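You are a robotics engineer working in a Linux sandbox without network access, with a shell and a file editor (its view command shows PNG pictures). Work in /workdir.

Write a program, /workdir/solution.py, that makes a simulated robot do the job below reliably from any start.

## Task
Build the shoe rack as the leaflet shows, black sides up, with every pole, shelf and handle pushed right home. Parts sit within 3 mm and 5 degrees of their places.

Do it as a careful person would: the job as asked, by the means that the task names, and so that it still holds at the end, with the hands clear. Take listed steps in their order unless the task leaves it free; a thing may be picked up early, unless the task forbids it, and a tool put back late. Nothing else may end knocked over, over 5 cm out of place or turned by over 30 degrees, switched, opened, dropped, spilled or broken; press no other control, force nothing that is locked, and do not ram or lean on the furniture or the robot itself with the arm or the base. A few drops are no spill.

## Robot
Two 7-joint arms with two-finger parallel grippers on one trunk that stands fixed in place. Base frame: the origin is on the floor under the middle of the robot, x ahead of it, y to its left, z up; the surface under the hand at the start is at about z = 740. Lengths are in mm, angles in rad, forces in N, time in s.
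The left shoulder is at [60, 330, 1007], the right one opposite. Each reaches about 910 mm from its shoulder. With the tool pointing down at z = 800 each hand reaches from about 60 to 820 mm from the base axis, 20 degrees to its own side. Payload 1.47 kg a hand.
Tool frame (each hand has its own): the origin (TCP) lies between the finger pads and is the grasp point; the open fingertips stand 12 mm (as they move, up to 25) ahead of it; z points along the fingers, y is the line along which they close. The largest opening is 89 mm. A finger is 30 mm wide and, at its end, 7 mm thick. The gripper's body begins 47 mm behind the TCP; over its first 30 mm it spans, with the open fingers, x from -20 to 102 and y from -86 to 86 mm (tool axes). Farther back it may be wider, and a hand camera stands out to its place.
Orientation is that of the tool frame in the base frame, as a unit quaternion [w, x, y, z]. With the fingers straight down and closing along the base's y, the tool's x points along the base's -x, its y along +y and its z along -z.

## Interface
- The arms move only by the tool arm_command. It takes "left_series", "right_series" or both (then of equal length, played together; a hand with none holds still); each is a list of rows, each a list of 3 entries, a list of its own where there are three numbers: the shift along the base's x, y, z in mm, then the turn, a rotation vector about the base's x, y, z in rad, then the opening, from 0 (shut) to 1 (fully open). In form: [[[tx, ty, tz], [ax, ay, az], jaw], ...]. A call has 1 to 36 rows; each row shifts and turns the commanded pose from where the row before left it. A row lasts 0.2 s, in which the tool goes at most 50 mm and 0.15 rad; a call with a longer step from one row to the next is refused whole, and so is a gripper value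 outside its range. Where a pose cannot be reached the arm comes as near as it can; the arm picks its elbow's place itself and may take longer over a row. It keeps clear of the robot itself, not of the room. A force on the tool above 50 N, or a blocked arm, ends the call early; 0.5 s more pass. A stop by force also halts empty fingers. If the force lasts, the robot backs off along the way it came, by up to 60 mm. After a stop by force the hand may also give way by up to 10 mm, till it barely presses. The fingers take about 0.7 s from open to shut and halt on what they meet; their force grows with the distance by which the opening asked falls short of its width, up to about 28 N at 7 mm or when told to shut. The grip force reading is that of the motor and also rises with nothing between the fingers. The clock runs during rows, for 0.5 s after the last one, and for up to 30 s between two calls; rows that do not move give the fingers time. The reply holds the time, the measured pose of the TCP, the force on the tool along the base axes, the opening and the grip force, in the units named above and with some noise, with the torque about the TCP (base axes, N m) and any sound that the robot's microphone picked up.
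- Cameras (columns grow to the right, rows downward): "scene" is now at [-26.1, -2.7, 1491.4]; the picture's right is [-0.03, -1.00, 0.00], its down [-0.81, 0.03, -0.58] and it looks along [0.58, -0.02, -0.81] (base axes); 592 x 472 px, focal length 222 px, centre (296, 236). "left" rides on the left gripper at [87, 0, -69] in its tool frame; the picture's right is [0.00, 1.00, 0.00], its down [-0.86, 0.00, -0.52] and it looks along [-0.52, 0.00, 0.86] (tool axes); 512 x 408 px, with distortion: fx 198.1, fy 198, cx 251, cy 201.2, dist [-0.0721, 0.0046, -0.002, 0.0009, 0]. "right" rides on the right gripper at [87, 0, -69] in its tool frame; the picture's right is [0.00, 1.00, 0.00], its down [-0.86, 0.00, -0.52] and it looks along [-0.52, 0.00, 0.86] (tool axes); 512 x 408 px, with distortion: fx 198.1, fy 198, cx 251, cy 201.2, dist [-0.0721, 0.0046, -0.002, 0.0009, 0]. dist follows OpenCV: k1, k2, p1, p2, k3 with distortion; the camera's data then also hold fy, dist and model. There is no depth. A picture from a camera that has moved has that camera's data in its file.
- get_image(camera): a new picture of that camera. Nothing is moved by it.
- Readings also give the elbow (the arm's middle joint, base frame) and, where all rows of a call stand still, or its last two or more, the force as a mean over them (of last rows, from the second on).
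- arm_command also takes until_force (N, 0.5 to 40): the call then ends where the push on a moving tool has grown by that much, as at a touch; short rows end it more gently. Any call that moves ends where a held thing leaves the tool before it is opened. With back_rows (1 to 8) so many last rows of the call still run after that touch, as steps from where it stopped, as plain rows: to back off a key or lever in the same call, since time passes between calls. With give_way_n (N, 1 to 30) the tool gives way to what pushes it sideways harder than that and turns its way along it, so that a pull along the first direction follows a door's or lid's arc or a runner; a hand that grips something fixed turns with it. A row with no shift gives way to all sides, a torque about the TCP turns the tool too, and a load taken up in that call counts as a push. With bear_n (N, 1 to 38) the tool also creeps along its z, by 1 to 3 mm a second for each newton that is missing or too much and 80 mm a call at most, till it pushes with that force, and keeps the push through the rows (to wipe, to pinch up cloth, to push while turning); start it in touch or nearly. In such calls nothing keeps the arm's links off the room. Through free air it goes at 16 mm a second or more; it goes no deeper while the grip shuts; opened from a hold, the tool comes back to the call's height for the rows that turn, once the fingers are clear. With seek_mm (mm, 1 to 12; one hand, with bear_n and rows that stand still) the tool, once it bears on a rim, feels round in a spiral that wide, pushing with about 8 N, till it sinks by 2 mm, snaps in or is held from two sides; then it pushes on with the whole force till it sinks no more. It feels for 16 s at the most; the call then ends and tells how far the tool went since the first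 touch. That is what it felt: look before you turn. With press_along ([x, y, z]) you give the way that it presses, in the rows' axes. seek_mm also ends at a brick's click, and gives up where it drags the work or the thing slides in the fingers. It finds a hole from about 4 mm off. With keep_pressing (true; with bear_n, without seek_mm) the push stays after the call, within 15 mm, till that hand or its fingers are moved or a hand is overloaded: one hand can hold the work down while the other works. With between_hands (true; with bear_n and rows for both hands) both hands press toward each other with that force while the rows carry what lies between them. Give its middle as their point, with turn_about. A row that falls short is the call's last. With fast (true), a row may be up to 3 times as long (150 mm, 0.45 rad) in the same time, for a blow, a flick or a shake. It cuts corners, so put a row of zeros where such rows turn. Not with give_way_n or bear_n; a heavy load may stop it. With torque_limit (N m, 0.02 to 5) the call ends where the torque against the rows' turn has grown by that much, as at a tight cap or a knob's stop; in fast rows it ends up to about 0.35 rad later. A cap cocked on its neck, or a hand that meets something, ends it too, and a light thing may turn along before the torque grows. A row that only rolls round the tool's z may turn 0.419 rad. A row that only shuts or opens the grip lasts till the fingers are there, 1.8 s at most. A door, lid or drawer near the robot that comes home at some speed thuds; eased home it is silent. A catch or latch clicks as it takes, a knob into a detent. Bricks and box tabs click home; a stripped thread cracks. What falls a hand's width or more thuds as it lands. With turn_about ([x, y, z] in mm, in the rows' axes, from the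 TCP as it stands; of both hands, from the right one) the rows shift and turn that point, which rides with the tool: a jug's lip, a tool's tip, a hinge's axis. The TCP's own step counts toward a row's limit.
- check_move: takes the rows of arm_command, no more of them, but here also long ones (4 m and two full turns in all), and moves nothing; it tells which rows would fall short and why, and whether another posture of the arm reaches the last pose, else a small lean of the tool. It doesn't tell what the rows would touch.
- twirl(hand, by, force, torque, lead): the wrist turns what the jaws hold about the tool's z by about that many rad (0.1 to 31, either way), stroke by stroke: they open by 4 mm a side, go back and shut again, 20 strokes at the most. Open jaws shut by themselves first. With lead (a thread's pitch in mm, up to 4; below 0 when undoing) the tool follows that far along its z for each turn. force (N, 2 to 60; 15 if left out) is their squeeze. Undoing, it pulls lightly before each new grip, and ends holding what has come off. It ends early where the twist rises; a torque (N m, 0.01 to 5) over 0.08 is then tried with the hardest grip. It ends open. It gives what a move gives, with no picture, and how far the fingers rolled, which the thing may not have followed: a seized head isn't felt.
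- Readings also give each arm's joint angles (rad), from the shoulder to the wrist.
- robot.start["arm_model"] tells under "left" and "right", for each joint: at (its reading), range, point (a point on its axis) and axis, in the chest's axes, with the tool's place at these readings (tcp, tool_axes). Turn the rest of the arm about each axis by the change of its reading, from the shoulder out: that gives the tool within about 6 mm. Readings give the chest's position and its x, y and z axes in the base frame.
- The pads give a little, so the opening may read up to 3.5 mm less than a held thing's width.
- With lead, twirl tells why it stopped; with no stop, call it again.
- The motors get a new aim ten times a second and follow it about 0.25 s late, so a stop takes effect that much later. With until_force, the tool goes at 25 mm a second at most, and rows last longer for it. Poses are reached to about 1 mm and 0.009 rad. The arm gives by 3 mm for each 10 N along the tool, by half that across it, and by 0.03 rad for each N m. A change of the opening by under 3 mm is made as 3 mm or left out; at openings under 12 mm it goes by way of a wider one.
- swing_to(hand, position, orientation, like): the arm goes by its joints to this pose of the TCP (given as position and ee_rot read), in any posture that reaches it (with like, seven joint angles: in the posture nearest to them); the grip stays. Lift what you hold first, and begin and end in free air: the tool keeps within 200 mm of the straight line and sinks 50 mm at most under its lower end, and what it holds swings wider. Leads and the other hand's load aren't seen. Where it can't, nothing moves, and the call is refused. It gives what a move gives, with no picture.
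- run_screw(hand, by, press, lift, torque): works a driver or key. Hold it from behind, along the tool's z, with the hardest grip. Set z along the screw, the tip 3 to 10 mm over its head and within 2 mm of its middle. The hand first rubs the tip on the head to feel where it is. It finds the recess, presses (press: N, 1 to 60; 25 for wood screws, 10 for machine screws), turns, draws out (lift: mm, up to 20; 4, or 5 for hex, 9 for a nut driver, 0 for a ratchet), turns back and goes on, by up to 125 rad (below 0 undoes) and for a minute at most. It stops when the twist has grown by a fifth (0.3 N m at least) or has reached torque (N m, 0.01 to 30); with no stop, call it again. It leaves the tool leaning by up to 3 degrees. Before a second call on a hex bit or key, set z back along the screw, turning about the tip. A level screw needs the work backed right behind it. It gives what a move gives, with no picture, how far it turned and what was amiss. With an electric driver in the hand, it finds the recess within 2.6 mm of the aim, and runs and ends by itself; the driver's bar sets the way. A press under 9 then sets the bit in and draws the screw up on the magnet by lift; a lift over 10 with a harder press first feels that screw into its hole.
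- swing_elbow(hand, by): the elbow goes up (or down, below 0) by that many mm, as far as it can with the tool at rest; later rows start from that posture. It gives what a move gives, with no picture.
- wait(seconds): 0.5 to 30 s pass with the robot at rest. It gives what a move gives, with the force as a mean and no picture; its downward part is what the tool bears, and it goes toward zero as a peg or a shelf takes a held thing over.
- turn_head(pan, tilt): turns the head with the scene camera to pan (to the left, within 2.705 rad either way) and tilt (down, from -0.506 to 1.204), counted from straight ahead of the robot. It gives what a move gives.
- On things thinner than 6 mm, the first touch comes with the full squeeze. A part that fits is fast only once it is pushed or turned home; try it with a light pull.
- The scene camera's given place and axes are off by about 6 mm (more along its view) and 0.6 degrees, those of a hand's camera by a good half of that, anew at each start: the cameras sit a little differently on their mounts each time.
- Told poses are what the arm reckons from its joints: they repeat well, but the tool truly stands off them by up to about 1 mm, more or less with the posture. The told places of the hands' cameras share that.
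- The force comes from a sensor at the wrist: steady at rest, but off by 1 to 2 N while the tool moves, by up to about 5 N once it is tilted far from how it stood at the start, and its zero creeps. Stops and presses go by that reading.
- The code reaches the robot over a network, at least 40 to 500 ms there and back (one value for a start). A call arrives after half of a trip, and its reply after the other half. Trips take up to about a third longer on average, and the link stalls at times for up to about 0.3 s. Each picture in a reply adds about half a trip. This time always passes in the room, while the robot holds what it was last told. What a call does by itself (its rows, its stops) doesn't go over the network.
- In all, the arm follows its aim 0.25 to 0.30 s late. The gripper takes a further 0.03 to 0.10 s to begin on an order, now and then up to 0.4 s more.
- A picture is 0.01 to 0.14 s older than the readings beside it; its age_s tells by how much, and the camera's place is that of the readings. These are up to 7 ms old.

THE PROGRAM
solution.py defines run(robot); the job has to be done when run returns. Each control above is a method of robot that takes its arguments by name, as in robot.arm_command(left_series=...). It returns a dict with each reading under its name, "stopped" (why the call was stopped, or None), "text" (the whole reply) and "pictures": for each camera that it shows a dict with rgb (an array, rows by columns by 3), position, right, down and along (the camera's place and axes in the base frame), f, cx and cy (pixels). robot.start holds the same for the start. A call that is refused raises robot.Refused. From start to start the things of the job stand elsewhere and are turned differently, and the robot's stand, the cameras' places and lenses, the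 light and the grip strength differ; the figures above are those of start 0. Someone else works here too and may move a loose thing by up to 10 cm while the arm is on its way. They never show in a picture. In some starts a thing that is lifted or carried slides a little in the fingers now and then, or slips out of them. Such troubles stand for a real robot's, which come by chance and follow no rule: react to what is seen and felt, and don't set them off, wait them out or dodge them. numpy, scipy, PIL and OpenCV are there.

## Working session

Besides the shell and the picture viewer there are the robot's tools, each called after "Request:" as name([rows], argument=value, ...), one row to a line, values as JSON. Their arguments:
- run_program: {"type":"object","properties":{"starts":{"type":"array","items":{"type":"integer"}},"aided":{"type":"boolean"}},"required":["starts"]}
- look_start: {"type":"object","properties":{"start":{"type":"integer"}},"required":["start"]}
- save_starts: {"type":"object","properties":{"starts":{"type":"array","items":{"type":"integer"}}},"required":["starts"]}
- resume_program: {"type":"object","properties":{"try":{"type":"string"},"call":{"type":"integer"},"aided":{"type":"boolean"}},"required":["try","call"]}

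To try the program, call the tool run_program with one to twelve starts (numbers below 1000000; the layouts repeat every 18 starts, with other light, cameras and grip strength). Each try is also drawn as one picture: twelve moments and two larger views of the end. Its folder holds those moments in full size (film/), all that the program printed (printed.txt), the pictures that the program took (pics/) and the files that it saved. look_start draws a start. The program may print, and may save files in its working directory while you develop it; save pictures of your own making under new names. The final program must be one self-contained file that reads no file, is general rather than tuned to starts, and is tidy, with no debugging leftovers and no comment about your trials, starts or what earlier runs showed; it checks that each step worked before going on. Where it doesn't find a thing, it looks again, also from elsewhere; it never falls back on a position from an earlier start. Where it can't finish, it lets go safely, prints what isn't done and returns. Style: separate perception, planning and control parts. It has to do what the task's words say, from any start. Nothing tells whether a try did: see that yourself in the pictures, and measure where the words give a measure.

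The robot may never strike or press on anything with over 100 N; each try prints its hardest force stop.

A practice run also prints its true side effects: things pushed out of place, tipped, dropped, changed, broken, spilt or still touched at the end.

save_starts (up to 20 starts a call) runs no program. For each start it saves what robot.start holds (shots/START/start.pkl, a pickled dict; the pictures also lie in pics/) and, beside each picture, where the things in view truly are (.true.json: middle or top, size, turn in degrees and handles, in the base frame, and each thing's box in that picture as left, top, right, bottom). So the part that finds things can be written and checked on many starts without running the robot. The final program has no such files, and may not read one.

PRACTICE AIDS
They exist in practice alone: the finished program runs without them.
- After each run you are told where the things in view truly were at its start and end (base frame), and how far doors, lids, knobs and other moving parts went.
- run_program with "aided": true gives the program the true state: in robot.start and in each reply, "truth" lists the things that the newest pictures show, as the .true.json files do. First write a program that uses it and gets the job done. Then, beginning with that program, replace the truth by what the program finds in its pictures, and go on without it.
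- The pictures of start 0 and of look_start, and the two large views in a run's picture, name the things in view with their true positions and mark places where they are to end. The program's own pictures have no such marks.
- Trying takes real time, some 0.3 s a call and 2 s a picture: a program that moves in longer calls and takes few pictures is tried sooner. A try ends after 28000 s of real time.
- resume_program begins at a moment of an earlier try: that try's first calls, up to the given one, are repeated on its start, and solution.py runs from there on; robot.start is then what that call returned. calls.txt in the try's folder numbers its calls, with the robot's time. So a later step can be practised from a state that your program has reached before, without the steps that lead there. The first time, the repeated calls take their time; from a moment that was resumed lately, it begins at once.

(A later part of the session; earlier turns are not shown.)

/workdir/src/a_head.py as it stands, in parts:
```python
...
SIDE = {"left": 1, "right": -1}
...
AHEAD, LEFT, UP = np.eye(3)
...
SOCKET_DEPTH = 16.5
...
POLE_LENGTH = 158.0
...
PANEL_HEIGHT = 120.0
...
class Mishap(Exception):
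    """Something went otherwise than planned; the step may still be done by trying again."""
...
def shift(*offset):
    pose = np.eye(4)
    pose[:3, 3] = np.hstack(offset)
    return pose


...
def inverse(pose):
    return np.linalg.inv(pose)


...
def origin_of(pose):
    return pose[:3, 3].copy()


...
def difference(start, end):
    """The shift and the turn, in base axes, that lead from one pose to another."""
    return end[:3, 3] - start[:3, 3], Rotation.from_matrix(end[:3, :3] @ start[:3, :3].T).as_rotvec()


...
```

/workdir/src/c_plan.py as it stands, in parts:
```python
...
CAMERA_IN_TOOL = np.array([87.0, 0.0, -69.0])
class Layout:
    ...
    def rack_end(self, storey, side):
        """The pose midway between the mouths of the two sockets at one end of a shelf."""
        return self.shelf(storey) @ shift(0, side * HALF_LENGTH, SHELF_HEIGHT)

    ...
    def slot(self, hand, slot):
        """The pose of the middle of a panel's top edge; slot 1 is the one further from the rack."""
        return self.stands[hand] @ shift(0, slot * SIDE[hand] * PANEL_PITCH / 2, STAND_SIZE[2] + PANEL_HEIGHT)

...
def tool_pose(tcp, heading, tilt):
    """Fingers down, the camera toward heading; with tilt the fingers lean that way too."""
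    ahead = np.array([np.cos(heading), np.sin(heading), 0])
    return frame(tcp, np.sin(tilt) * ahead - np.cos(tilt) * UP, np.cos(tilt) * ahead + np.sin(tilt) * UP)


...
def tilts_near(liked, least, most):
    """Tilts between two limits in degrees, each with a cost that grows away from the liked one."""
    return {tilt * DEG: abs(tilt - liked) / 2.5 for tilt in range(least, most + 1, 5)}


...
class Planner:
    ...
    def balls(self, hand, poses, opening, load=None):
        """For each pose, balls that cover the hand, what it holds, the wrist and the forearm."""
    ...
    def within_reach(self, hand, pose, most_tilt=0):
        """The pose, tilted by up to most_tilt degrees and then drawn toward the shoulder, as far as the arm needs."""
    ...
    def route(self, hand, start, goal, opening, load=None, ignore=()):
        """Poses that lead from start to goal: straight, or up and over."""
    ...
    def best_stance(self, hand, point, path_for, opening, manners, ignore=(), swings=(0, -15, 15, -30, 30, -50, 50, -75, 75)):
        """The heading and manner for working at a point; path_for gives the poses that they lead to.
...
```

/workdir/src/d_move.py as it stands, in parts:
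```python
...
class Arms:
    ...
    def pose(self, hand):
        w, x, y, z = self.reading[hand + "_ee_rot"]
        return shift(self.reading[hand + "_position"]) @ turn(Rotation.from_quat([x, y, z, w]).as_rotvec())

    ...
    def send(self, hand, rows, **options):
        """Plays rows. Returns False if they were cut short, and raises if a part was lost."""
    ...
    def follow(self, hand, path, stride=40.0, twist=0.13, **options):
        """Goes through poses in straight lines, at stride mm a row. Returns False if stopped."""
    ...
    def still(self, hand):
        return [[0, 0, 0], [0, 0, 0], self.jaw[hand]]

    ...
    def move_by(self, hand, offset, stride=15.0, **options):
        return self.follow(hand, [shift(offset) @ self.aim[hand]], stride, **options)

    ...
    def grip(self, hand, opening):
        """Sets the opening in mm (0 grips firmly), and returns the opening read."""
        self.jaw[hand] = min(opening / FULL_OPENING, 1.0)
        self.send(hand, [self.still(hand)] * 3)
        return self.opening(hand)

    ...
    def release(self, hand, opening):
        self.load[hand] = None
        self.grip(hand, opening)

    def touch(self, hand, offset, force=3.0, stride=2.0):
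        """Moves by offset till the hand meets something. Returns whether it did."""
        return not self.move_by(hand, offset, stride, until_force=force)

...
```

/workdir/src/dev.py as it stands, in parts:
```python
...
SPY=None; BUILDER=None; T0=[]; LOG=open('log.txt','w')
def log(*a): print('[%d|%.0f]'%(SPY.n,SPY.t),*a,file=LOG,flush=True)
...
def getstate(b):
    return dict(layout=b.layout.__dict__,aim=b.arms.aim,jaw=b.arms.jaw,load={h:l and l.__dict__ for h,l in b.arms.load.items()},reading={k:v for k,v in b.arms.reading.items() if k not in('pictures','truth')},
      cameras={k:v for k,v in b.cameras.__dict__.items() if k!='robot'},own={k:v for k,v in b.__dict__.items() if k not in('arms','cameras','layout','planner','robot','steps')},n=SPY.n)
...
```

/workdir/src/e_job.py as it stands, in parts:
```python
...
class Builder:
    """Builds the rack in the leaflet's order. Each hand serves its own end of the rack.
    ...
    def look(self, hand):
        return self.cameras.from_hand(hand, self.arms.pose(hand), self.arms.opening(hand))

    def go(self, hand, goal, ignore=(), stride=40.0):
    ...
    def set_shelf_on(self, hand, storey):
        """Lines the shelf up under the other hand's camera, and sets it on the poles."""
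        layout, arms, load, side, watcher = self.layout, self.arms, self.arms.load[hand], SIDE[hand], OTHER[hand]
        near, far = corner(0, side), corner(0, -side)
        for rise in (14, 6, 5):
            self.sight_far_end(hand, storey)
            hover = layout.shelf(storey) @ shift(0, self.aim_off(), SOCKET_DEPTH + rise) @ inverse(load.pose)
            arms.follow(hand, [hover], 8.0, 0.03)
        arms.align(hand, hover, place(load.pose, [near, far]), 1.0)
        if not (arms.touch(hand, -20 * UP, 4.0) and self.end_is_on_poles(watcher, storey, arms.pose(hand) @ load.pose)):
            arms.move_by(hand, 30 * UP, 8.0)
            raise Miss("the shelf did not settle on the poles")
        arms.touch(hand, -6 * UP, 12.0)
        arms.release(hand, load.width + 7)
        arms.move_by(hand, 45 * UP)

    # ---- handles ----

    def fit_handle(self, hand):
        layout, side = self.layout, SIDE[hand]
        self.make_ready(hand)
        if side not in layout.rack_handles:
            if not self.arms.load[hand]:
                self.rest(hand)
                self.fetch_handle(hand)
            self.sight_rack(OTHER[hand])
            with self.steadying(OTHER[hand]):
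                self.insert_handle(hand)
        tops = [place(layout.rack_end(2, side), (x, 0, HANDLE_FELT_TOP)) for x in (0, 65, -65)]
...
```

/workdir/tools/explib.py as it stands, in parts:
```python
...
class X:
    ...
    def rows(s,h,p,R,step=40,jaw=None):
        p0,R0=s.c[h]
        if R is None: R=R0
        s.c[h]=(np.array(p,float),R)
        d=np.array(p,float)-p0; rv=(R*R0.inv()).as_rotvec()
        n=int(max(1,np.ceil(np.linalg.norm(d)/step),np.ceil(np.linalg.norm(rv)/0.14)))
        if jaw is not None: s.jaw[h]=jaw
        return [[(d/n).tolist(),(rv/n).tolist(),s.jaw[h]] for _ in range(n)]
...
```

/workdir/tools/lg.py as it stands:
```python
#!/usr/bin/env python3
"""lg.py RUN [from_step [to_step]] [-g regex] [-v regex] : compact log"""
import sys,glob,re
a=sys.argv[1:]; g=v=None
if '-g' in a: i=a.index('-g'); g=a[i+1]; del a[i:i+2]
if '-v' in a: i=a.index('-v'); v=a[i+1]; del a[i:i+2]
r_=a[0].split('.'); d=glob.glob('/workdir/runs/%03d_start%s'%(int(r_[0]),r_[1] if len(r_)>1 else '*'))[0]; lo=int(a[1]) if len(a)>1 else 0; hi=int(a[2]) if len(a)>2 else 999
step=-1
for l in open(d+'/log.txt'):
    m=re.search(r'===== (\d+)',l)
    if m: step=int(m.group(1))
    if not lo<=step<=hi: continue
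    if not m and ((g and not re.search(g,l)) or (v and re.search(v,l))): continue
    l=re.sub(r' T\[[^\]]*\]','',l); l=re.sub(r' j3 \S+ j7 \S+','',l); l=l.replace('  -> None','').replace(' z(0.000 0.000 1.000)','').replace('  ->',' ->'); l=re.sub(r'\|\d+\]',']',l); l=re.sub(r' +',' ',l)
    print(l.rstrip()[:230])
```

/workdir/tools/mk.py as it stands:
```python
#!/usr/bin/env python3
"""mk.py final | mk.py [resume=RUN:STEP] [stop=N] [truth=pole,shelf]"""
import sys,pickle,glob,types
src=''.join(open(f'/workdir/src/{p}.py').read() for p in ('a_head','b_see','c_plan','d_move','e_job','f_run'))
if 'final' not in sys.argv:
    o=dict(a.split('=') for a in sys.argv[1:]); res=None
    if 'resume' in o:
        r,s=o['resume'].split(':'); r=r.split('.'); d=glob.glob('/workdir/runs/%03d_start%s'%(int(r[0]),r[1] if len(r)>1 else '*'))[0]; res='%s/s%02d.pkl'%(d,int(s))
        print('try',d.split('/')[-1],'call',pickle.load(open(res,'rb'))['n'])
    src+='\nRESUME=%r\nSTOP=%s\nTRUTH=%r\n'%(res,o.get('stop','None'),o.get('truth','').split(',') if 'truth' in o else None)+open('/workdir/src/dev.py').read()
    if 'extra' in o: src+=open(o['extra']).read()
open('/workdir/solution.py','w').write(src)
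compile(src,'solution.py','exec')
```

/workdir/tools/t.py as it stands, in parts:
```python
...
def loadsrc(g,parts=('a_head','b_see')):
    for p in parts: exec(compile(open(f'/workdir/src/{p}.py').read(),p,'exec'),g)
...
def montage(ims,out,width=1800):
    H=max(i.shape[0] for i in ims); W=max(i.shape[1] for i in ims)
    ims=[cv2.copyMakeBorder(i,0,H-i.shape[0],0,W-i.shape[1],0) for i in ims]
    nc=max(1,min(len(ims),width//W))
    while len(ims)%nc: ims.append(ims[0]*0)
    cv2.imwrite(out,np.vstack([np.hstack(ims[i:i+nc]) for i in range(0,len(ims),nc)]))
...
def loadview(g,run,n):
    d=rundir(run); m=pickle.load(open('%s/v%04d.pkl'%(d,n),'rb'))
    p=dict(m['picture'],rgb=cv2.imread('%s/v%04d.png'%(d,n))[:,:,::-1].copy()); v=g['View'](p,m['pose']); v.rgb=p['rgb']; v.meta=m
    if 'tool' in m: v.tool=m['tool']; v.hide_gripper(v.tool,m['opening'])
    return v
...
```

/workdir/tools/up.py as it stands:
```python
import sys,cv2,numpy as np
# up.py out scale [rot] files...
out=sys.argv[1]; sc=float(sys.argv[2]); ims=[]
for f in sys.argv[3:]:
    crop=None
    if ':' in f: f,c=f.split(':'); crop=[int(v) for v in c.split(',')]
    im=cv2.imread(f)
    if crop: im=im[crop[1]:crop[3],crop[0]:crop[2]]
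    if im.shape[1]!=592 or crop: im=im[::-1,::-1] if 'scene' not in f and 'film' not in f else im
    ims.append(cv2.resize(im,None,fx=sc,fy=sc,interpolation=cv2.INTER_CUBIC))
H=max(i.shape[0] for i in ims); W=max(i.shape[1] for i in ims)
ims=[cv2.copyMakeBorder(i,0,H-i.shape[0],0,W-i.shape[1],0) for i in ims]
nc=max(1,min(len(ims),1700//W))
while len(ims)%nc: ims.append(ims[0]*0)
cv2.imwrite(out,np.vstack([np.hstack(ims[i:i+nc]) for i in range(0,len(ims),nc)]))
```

```bash
cd /workdir; ls runs/053_start76/film | head -20; python3 tools/up.py tmp/o.png 1.7 runs/053_start76/v0266.png runs/053_start76/v0297.png runs/053_start76/v0304.png runs/053_start76/v0244.png; grep -n "^\[26[6-9]\|^\[27[0-4]" runs/053_start76/log.txt | cut -c1-250; sed -n 265,272p runs/053_start76/calls.txt | cut -c1-300
```

```text
00_0s.png
01_21s.png
02_58s.png
03_85s.png
04_114s.png
05_146s.png
06_207s.png
07_258s.png
08_321s.png
09_405s.png
10_557s.png
11_651s.png
384:[266|490] view 266 right
385:[266|490]    HELD shelf truth-belief [ 0.  -0.2  1.7] tilt 1 yaw -89.0
386:[266|490] find_sockets  -> {(-1, -1):[ 389.5 -247.2  974.9], (1, -1):[ 592.4 -244.6  975.2]} 
387:[266|490] find_held_shelf  -> <488.4 -43.9 924.9 y0.74 z(-0.002 0.021 1.000)> 
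388:[266|490] end_is_on_poles  -> True 
389:[267|493] touch  -> False left at <486.0 162.1 965.8 y0.71 z(0.005 -0.234 -0.972)> F[0.1 0.2 7.6] T[0.17, -0.04, -0.02] o14.4 j3 -0.89 j7 0.25 sw7
390:[268|496] grip  -> 21.600 left at <485.9 162.3 965.5 y0.71 z(0.005 -0.234 -0.972)> F[-0.1  0.6 -0.7] T[0.01, 0.06, -0.02] o21.6 j3 -0.88 j7 0.25 sw7
391:[270|499] grip  -> 0.000 right at <404.6 -240.1 1145.1 y14.37 z(0.335 0.084 -0.939)> F[-0.7 -0.4  0.8] T[0.03, -0.05, 0.0] o0.0 j3 0.27 j7 -0.21 sw-20
392:[270|499] best_stance  -> (0.190, 0.087) 
393:[270|499] route [(502, -245, 991)] gap 60 stretch 418
394:[271|501] travel  -> None right at <501.5 -245.5 989.9 y10.79 z(0.085 0.018 -0.996)> F[-0.3 -0.5  0.5] T[0.08, -0.06, 0.0] o0.0 j3 0.41 j7 -0.06 sw-4
395:[273|504] align  -> None right at <502.1 -244.8 991.7 y10.79 z(0.087 0.018 -0.996)> F[-0.4  0.1  0.5] T[-0.02, -0.05, -0.01] o0.0 j3 0.41 j7 -0.06 sw-4
396:[274|506] touch  -> True right at <502.4 -244.9 980.7 y10.79 z(0.087 0.018 -0.996)> F[-0.7 -0.5  1.2] T[0.04, -0.08, 0.0] o0.0 j3 0.41 j7 -0.06 sw-4
265 490.2 s arm_command
266 490.6 s get_image
267 493.0 s arm_command
268 495.6 s arm_command
269 497.3 s arm_command
270 499.2 s arm_command
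271 501.2 s arm_command
272 502.4 s arm_command
```

View /workdir/tmp/o.png

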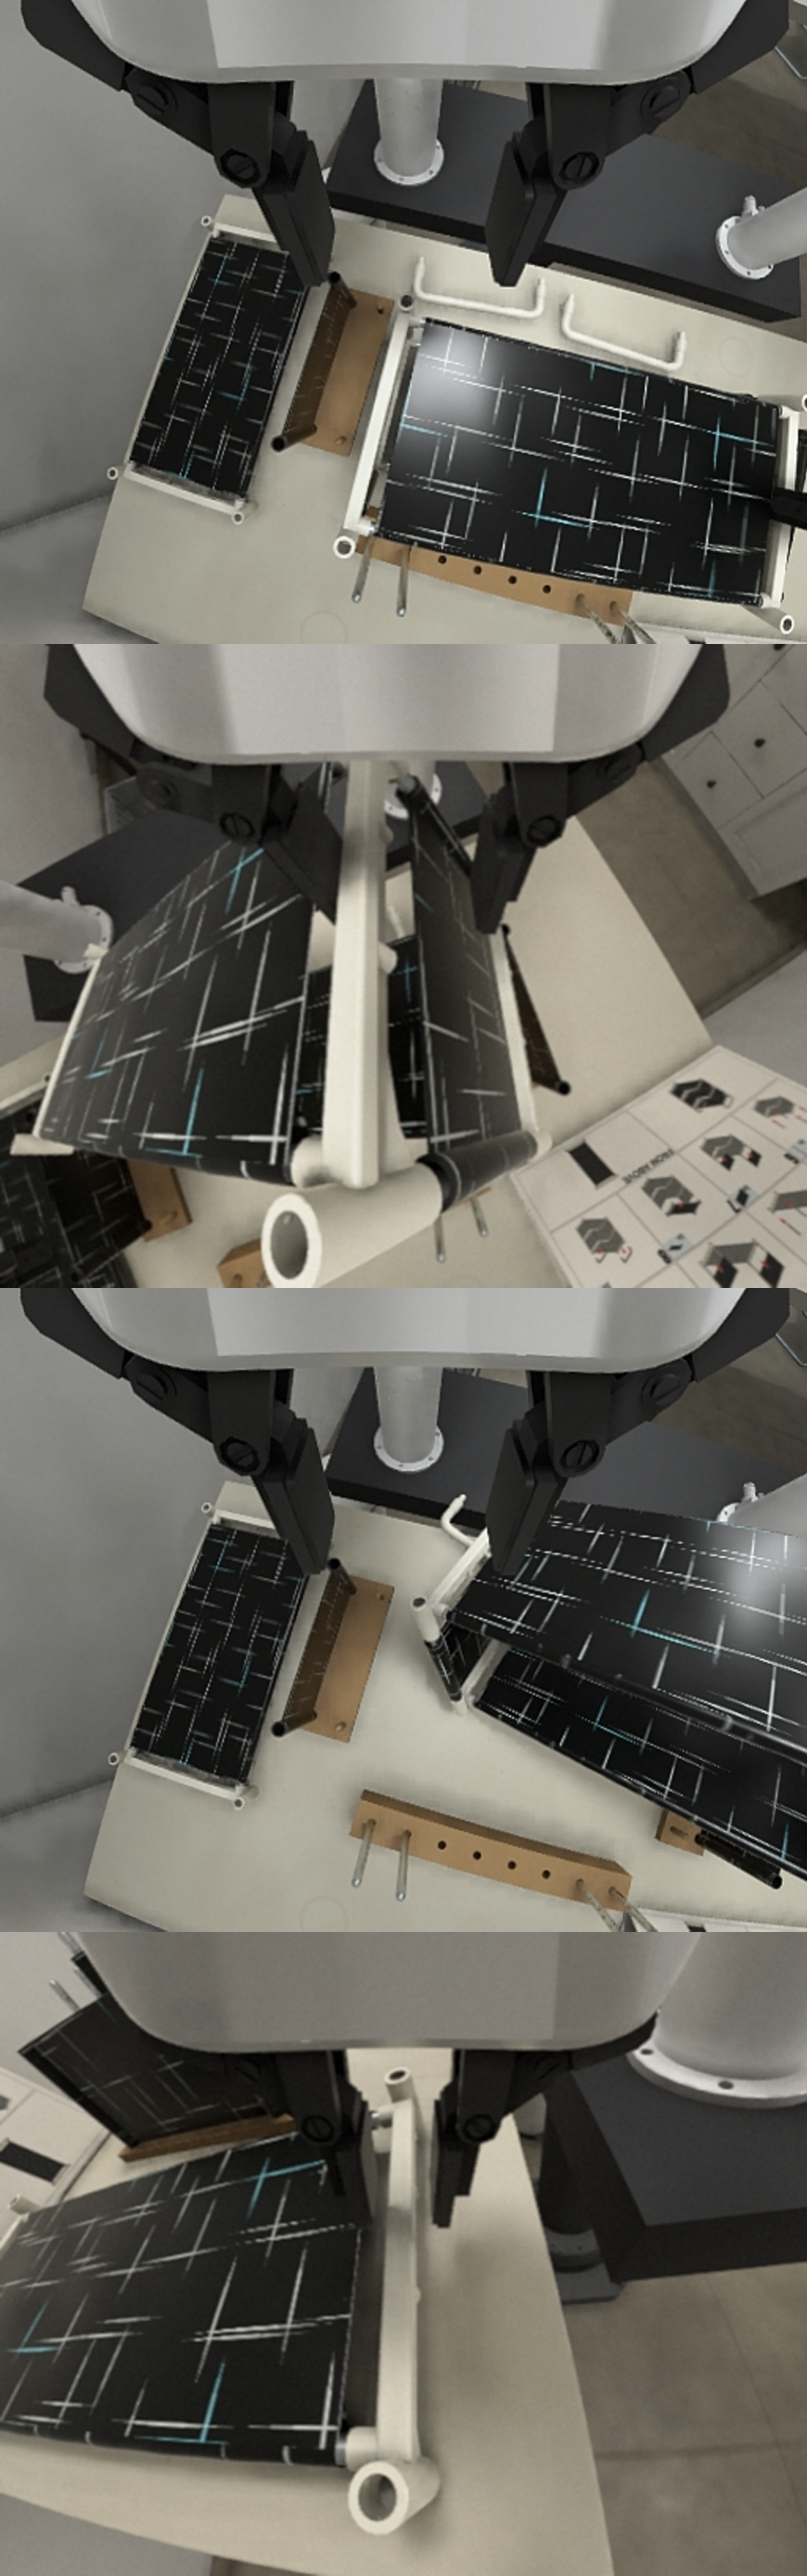

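```bash
cd /workdir; for s in 72 73 74 76 77 78 79 80 81 83; do echo == $s; python3 tools/lg.py 53.$s 9 16 | grep -A12 'end_is_on_poles -> True' | grep -E 'touch|grip -> [12]|grip -> [0-9.]* (left|right)' | grep -v 'o0.0' | cut -c1-130 | head -6; done
```

```text
== 72
[256] touch -> False left at <464.3 168.0 967.3 y-0.56 z(0.001 -0.195 -0.981)> F[-0.5 -0.4 7.8] o13.9 sw9
[257] grip -> 20.700 left at <464.3 168.0 966.9 y-0.56 z(0.001 -0.191 -0.982)> F[-0.5 -0.5 -1.2] o20.7 sw9
[508] touch -> False right at <462.2 -247.4 1133.4 y0.23 z(-0.001 0.308 -0.951)> F[-0.7 0.2 7.3] o16.0 sw8
[509] grip -> 23.100 right at <462.2 -247.4 1133.6 y0.23 z(-0.001 0.306 -0.952)> F[-0.7 0. 0.6] o23.1 sw8
== 73
[268] touch -> False left at <528.6 200.2 965.4 y1.78 z(0.014 -0.254 -0.967)> F[0.5 0.8 9.5] o15.2 sw10
[269] grip -> 22.000 left at <528.3 200.2 965.2 y1.65 z(0.012 -0.256 -0.967)> F[0.9 0.9 0.3] o22.0 sw9
[557] touch -> False right at <539.0 -216.7 1137.5 y1.99 z(-0.013 0.267 -0.964)> F[-0.6 -0.1 7. ] o14.4 sw-1
[558] grip -> 22.400 right at <538.9 -216.8 1137.1 y1.99 z(-0.013 0.267 -0.964)> F[-0.2 -0.1 0.2] o22.4 sw-1
== 74
[275] touch -> False left at <514.2 130.9 969.4 y-1.66 z(-0.087 -0.113 -0.990)> F[-0.2 0.1 7.1] o12.9 sw-3
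[276] grip -> 20.100 left at <514.1 131.0 969.3 y-1.65 z(-0.087 -0.111 -0.990)> F[0.1 0.1 0.1] o20.1 sw-3
[521] touch -> False right at <502.5 -281.1 1139.1 y-1.59 z(0.004 0.266 -0.964)> F[-0.6 -0.1 7.9] o14.1 sw0
[522] grip -> 23.100 right at <502.4 -281.2 1139.0 y-1.61 z(0.006 0.265 -0.964)> F[-0.3 -0.3 0.4] o23.1 sw0
== 76
[267] touch -> False left at <486.0 162.1 965.8 y0.71 z(0.005 -0.234 -0.972)> F[0.1 0.2 7.6] o14.4 sw7
[268] grip -> 21.600 left at <485.9 162.3 965.5 y0.71 z(0.005 -0.234 -0.972)> F[-0.1 0.6 -0.7] o21.6 sw7
== 77
[260] touch -> False left at <484.1 189.0 966.6 y1.06 z(0.008 -0.201 -0.980)> F[-0.4 -0.2 7.6] o13.9 sw8
[261] grip -> 21.100 left at <483.9 189.1 966.0 y0.95 z(0.008 -0.201 -0.980)> F[-0.4 0.1 -1.4] o21.1 sw8
[510] touch -> False right at <494.6 -228.4 1134.9 y1.47 z(-0.004 0.295 -0.956)> F[ 0.2 -0.5 6.8] o15.5 sw-1
[511] grip -> 22.900 right at <494.5 -228.6 1134.8 y1.47 z(-0.004 0.296 -0.955)> F[ 0.3 -0.3 0.1] o22.9 sw-1
== 78
[269] touch -> False left at <489.1 193.8 965.2 y-1.45 z(0.001 -0.250 -0.968)> F[-0.2 0.6 9.3] o14.8 sw22
[270] grip -> 22.100 left at <489.0 193.6 964.6 y-1.45 z(0.001 -0.248 -0.969)> F[ 0. 0.6 -1.6] o22.1 sw22
[525] touch -> False right at <481.6 -220.9 1144.4 y-1.12 z(-0.002 0.199 -0.980)> F[-0.1 0. 8.1] o14.0 sw6
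[526] grip -> 21.300 right at <481.6 -221.0 1144.3 y-1.00 z(-0.002 0.195 -0.981)> F[-0.3 -0.2 -0.1] o21.3 sw6
== 79
[278] touch -> False left at <492.7 191.2 971.0 y-2.95 z(-0.003 -0.195 -0.981)> F[-0.7 0.3 7.7] o13.3 sw6
[279] grip -> 21.300 left at <492.5 191.4 970.9 y-2.95 z(-0.003 -0.197 -0.980)> F[-0.4 -0.3 -0.1] o21.3 sw6
[551] touch -> False right at <471.5 -221.1 1134.3 y-2.56 z(0.015 0.298 -0.954)> F[-1.2 -0.1 5.7] o15.6 sw3
[552] grip -> 22.900 right at <471.4 -221.3 1134.4 y-2.47 z(0.016 0.300 -0.954)> F[-1. -0.1 0. ] o22.9 sw3
== 80
[269] touch -> False left at <476.7 181.5 966.1 y0.67 z(-0.001 -0.205 -0.979)> F[-0.3 0.6 8.4] o14.0 sw11
[270] grip -> 21.200 left at <476.7 181.7 965.7 y0.68 z(0.001 -0.199 -0.980)> F[ 0. 0.4 -0.7] o21.2 sw11
[519] touch -> False right at <482.8 -235.7 1133.6 y0.75 z(-0.010 0.306 -0.952)> F[-0.5 -0.5 8.2] o16.0 sw2
[520] grip -> 23.200 right at <482.6 -235.9 1133.6 y0.73 z(-0.008 0.306 -0.952)> F[-0.5 -0.5 0.9] o23.2 sw2
== 81
[272] touch -> False left at <482.2 136.8 968.7 y0.23 z(0.000 -0.114 -0.993)> F[-0.5 -0.5 9. ] o12.9 sw32
[273] grip -> 20.100 left at <482.0 137.0 968.6 y0.23 z(0.000 -0.112 -0.994)> F[-0.7 0.4 -0.4] o20.1 sw32
[533] touch -> False right at <484.9 -276.8 1135.1 y0.36 z(-0.003 0.298 -0.954)> F[ 1. -0.6 6.9] o15.6 sw3
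[534] grip -> 22.800 right at <484.8 -277.1 1135.3 y0.34 z(-0.001 0.299 -0.954)> F[ 0.9 -0.4 0.2] o22.8 sw3
== 83
[274] touch -> False left at <482.1 67.4 969.3 y-0.58 z(-0.167 -0.117 -0.979)> F[0.1 0.2 8.1] o13.3 sw-23
[275] grip -> 20.100 left at <481.8 67.4 969.1 y-0.56 z(-0.167 -0.113 -0.979)> F[-0.2 -0.2 -1.2] o20.1 sw-23
[539] touch -> False right at <479.0 -348.6 1134.3 y0.25 z(0.009 0.308 -0.951)> F[ 0.4 -0.5 7. ] o16.0 sw1
[540] grip -> 23.200 right at <479.1 -348.8 1134.0 y0.25 z(0.009 0.308 -0.951)> F[ 0.2 -0.5 -0.4] o23.2 sw1
```

```bash
cd /workdir; for s in 72 73 74 77; do echo == $s; python3 tools/lg.py 53.$s 9 9 | grep -B2 -A22 'end_is_on_poles -> True' | grep -E 'left at' | cut -c1-130 | head -4;  python3 tools/lg.py 53.$s 9 9 | grep -E 'touch -> True left'| cut -c1-130 |head -2; done; python3 tools/lg.py 53.72 9 9 -g 'press'
```

```text
== 72
[256] touch -> False left at <464.3 168.0 967.3 y-0.56 z(0.001 -0.195 -0.981)> F[-0.5 -0.4 7.8] o13.9 sw9
[257] grip -> 20.700 left at <464.3 168.0 966.9 y-0.56 z(0.001 -0.191 -0.982)> F[-0.5 -0.5 -1.2] o20.7 sw9
[272] grip -> 0.000 left at <463.0 168.1 1006.3 y-0.57 z(-0.001 -0.193 -0.981)> F[-0.4 -0.9 -0.2] o0.0 sw11
[273] travel left at <474.5 161.0 991.1 y-22.06 z(0.085 -0.033 -0.996)> F[-0.4 -0.7 0.3] o0.0 sw8
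[238] touch -> True left at <264.6 457.7 785.6 y89.94 z(0.203 0.003 -0.979)> F[-0.6 -0.3 0.1] o22.8 sw24
[254] touch -> True left at <462.9 168.6 967.5 y-0.46 z(-0.001 -0.193 -0.981)> F[-0.4 -0.7 0.4] o13.9 sw9
== 73
[268] touch -> False left at <528.6 200.2 965.4 y1.78 z(0.014 -0.254 -0.967)> F[0.5 0.8 9.5] o15.2 sw10
[269] grip -> 22.000 left at <528.3 200.2 965.2 y1.65 z(0.012 -0.256 -0.967)> F[0.9 0.9 0.3] o22.0 sw9
[286] grip -> 0.000 left at <526.9 199.9 1004.5 y1.65 z(0.012 -0.256 -0.967)> F[1. 0.9 0.1] o0.0 sw11
[287] travel left at <539.3 192.1 990.9 y-16.10 z(0.083 -0.028 -0.996)> F[-0.2 0.6 0.4] o0.0 sw9
[250] touch -> True left at <287.8 446.4 784.0 y89.87 z(0.262 0.004 -0.965)> F[-0.3 0.3 -0.1] o22.8 sw20
[266] touch -> True left at <526.8 200.2 965.8 y1.88 z(0.012 -0.256 -0.967)> F[0.7 0.9 0.3] o15.2 sw9
== 74
[275] touch -> False left at <514.2 130.9 969.4 y-1.66 z(-0.087 -0.113 -0.990)> F[-0.2 0.1 7.1] o12.9 sw-3
[276] grip -> 20.100 left at <514.1 131.0 969.3 y-1.65 z(-0.087 -0.111 -0.990)> F[0.1 0.1 0.1] o20.1 sw-3
[291] grip -> 0.000 left at <513.0 131.4 1008.1 y-1.65 z(-0.087 -0.111 -0.990)> F[ 0. 0.3 -0.5] o0.0 sw-3
[292] travel left at <522.9 122.7 990.8 y-24.14 z(0.079 -0.039 -0.996)> F[ 0. 0.2 -0.2] o0.0 sw-1
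[257] touch -> True left at <266.3 411.6 788.0 y89.31 z(0.121 -0.082 -0.989)> F[-0.1 0. -0.2] o22.8 sw20
[273] touch -> True left at <513.1 131.2 969.6 y-1.65 z(-0.087 -0.111 -0.990)> F[-0.1 -0.4 -0.3] o12.9 sw-3
== 77
[260] touch -> False left at <484.1 189.0 966.6 y1.06 z(0.008 -0.201 -0.980)> F[-0.4 -0.2 7.6] o13.9 sw8
[261] grip -> 21.100 left at <483.9 189.1 966.0 y0.95 z(0.008 -0.201 -0.980)> F[-0.4 0.1 -1.4] o21.1 sw8
[278] grip -> 0.000 left at <482.5 189.0 1005.2 y0.95 z(0.008 -0.201 -0.980)> F[-0.3 -0.1 -0.1] o0.0 sw10
[279] travel left at <495.2 181.0 990.0 y-19.12 z(0.084 -0.032 -0.996)> F[-0.4 0. -0.1] o0.0 sw7
[241] touch -> True left at <270.3 454.6 785.5 y90.02 z(0.211 0.003 -0.977)> F[-0.4 0. -0.1] o22.9 sw22
[258] touch -> True left at <482.9 188.9 967.0 y1.16 z(0.006 -0.197 -0.980)> F[-0.3 -0.2 0.2] o13.9 sw8
[218] ===== 9 shelf 2
[269] press -> 944.294 right at <474.0 -236.5 969.6 y12.65 z(0.092 0.018 -0.996)> F[ 0.2 -1.8 42.6] o0.0 sw-0
[271] press_home -> 0.294
[282] press -> 944.412 left at <475.0 160.3 969.6 y-22.04 z(0.080 -0.030 -0.996)> F[-0.4 3.5 44.8] o0.0 sw7
[284] press_home -> 0.412
[291] press -> 943.984 right at <475.2 -237.2 969.2 y12.40 z(0.084 0.025 -0.996)> F[-0.4 0.4 42.7] o0.0 sw-0
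[293] press_home -> -0.016
[302] press -> 944.662 left at <475.5 161.1 969.8 y-22.04 z(0.076 -0.029 -0.997)> F[ 1.2 -1. 43.6] o0.0 sw6
[304] press_home -> 0.662
```

```bash
cd /workdir; python3 - <<'E'
import sys; sys.path.insert(0,'tools')
from t import *
G=globals(); loadsrc(G)
ims=[]
for run,ns in (('53.75',(196,198,200)),('53.82',(221,223,225))):
    for n in ns:
        V=loadview(G,run,n); ims.append(cv2.resize(V.rgb[:,:,::-1],None,fx=1.17,fy=1.17))
    print([t for t in V.meta['truth'] if t['name'].endswith('panel')])
montage(ims,'tmp/o.png')
E
```

```text
[{'name': 'sleeved panel', 'centre': [549.0, 298.0, 812.0], 'size': [19.0, 222.0, 120.0], 'yaw': -92.0, 'tilt': 0, 'foot_top_z': [752.0, 872.0]}, {'name': 'sleeved panel', 'centre': [500.0, -193.0, 802.0], 'size': [19.0, 222.0, 120.0], 'yaw': -92.0, 'tilt': 22, 'foot_top_z': [740.0, 865.0]}, {'name': 'sleeved panel', 'centre': [550.0, 348.0, 812.0], 'size': [19.0, 222.0, 120.0], 'yaw': -92.0, 'tilt': 0, 'foot_top_z': [752.0, 872.0]}, {'name': 'sleeved panel', 'centre': [534.0, -290.0, 812.0], 'size': [19.0, 222.0, 120.0], 'yaw': -88.0, 'tilt': 0, 'foot_top_z': [752.0, 872.0]}]
[{'name': 'sleeved panel', 'centre': [450.0, 203.0, 799.0], 'size': [19.0, 222.0, 120.0], 'yaw': -99.0, 'tilt': 24, 'foot_top_z': [740.0, 857.0]}, {'name': 'sleeved panel', 'centre': [486.0, -223.0, 846.0], 'size': [19.0, 222.0, 120.0], 'yaw': -89.0, 'tilt': 0, 'foot_top_z': [786.0, 906.0]}, {'name': 'sleeved panel', 'centre': [530.0, 289.0, 812.0], 'size': [19.0, 222.0, 120.0], 'yaw': -97.0, 'tilt': 0, 'foot_top_z': [752.0, 872.0]}, {'name': 'sleeved panel', 'centre': [527.0, -337.0, 812.0], 'size': [19.0, 222.0, 120.0], 'yaw': -85.0, 'tilt': 0, 'foot_top_z': [752.0, 872.0]}]
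```

View /workdir/tmp/o.png

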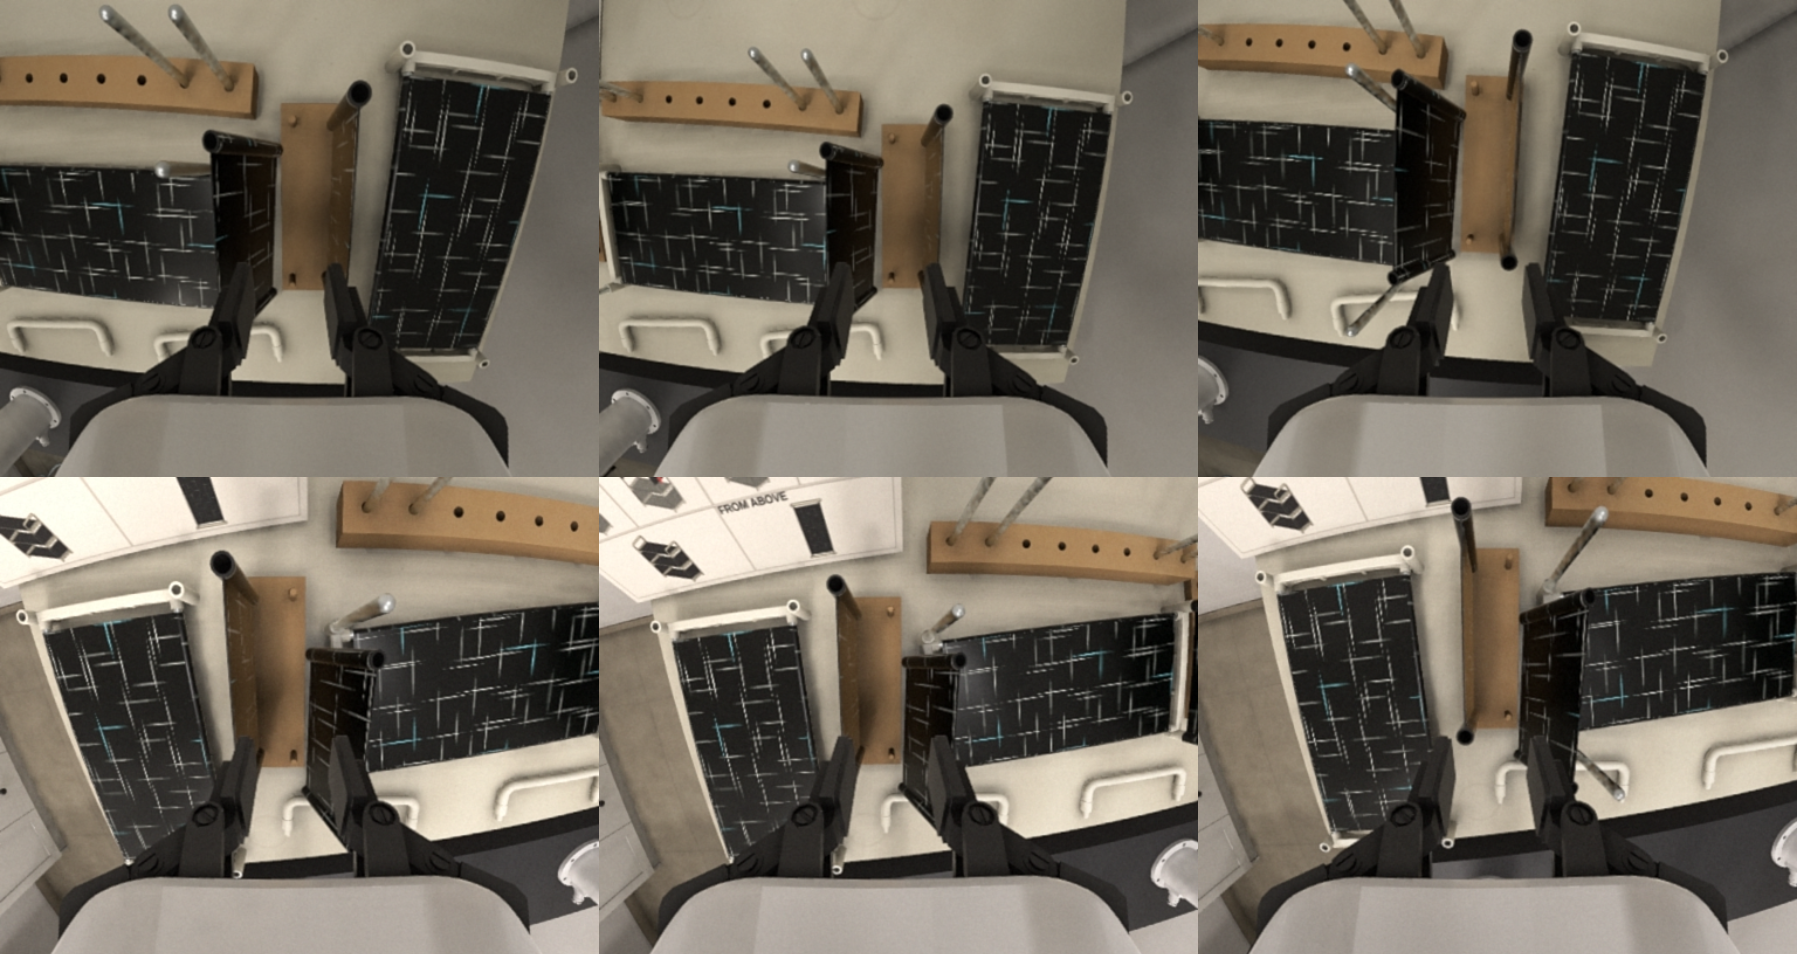

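```bash
cd /workdir; python3 - <<'E'
p='src/e_job.py'; s=open(p).read()
s=s.replace('''        arms.touch(hand, -6 * UP, 12.0)
        arms.release(hand, load.width + 7)
        arms.move_by(hand, 45 * UP)
''','''        arms.touch(hand, -6 * UP, 12.0)
        self.let_go_of_shelf(hand)

    def let_go_of_shelf(self, hand):
        """Draws the fingers off the end bar. The inner one may catch on the cloth, so they then feel for the bar."""
        arms, holding, width = self.arms, self.arms.pose(hand), self.arms.load[hand].width
        for play in (5, 3, 7, 4):
            arms.follow(hand, [holding], 4.0)
            arms.release(hand, width + play)
            arms.move_by(hand, -18 * holding[:3, 2], 4.0)
            if arms.grip(hand, 0) < 3:
                break
        else:
            raise Mishap("the shelf did not come off the fingers")
        arms.move_by(hand, 20 * UP)
''')
open(p,'w').write(s)
E
cat > tmp/x_drop.py <<'E'

_slide=Builder.slide_panel_on
def slide(s,hand,storey):
    rng=np.random.default_rng(int(abs(SPY.start['pictures']['scene']['position'][0])*1000)%100000+(hand=='left'))
    want=int(abs(SPY.start['pictures']['scene']['position'][1])*1000)%2
    if storey!=want: return _slide(s,hand,storey)
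    layout,arms,load,side=s.layout,s.arms,s.arms.load[hand],SIDE[hand]
    goal=layout.rack_end(storey,side)@shift(0,side*45,PANEL_HEIGHT+POLE_LENGTH-SOCKET_DEPTH+18)@inverse(load.pose)
    path=s.planner.route(hand,arms.aim[hand],goal,2,load.balls(),[load.source]); rows=[]
    for g in path:
        o,r=difference(arms.aim[hand],g); n=int(max(np.linalg.norm(o)/40,np.linalg.norm(r)/.13))+1
        rows+=[[(o/n).tolist(),(r/n).tolist(),0.0] for _ in range(n)]+[arms.still(hand)]; arms.aim[hand]=g
    k=int(rng.integers(0,len(rows))); arms.load[hand]=None; arms.jaw[hand]=0.3
    for r in rows[k:]: r[2]=0.3
    log('DROP',storey,k,len(rows)); arms.send(hand,rows); arms.grip(hand,80)
    layout.full_slots[hand].remove(load.source[2])
    mid=(origin_of(layout.rack_end(0,side))+origin_of(layout.slot(*load.source[1:])))/2
    for dx,dy in ((0,-130),(0,0),(0,130),(-130,130),(-130,0),(-130,-130)):
        eye=np.array([mid[0]+dx,mid[1]+side*dy,1130+130*storey])
        def pose_for(h,t): return [tool_pose(eye,h,t)@shift(-CAMERA_IN_TOOL)]
        s.go(hand,s.planner.within_reach(hand,pose_for(*s.planner.best_stance(hand,eye,pose_for,80,tilts_near(25,20,45),swings=(0,-20,20)))[0]))
        s.look(hand)
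    p=[t for t in SPY.truth if t['name'].endswith('panel') and t['centre'][1]*side>layout.rack[1,3]*side]
    print('DROP',hand,storey,k,len(rows),'end',origin_of(layout.rack_end(0,side))[:2],[(t['centre'],t['yaw'],t['tilt']) for t in p if abs(t['centre'][2]-812)>1.5 and abs(t['centre'][2]-846)>1.5 or t['tilt']>1])
    pickle.dump(dict(getstate(s),start=SPY.start,slot=load.source),open('drop_%s.pkl'%hand,'wb'))
    if hand=='left': raise SystemExit
Builder.slide_panel_on=slide
_run=run
def run(robot):
    try: _run(robot)
    except SystemExit: pass
E
python3 tools/mk.py extra=tmp/x_drop.py
```

```text
(no output)
```

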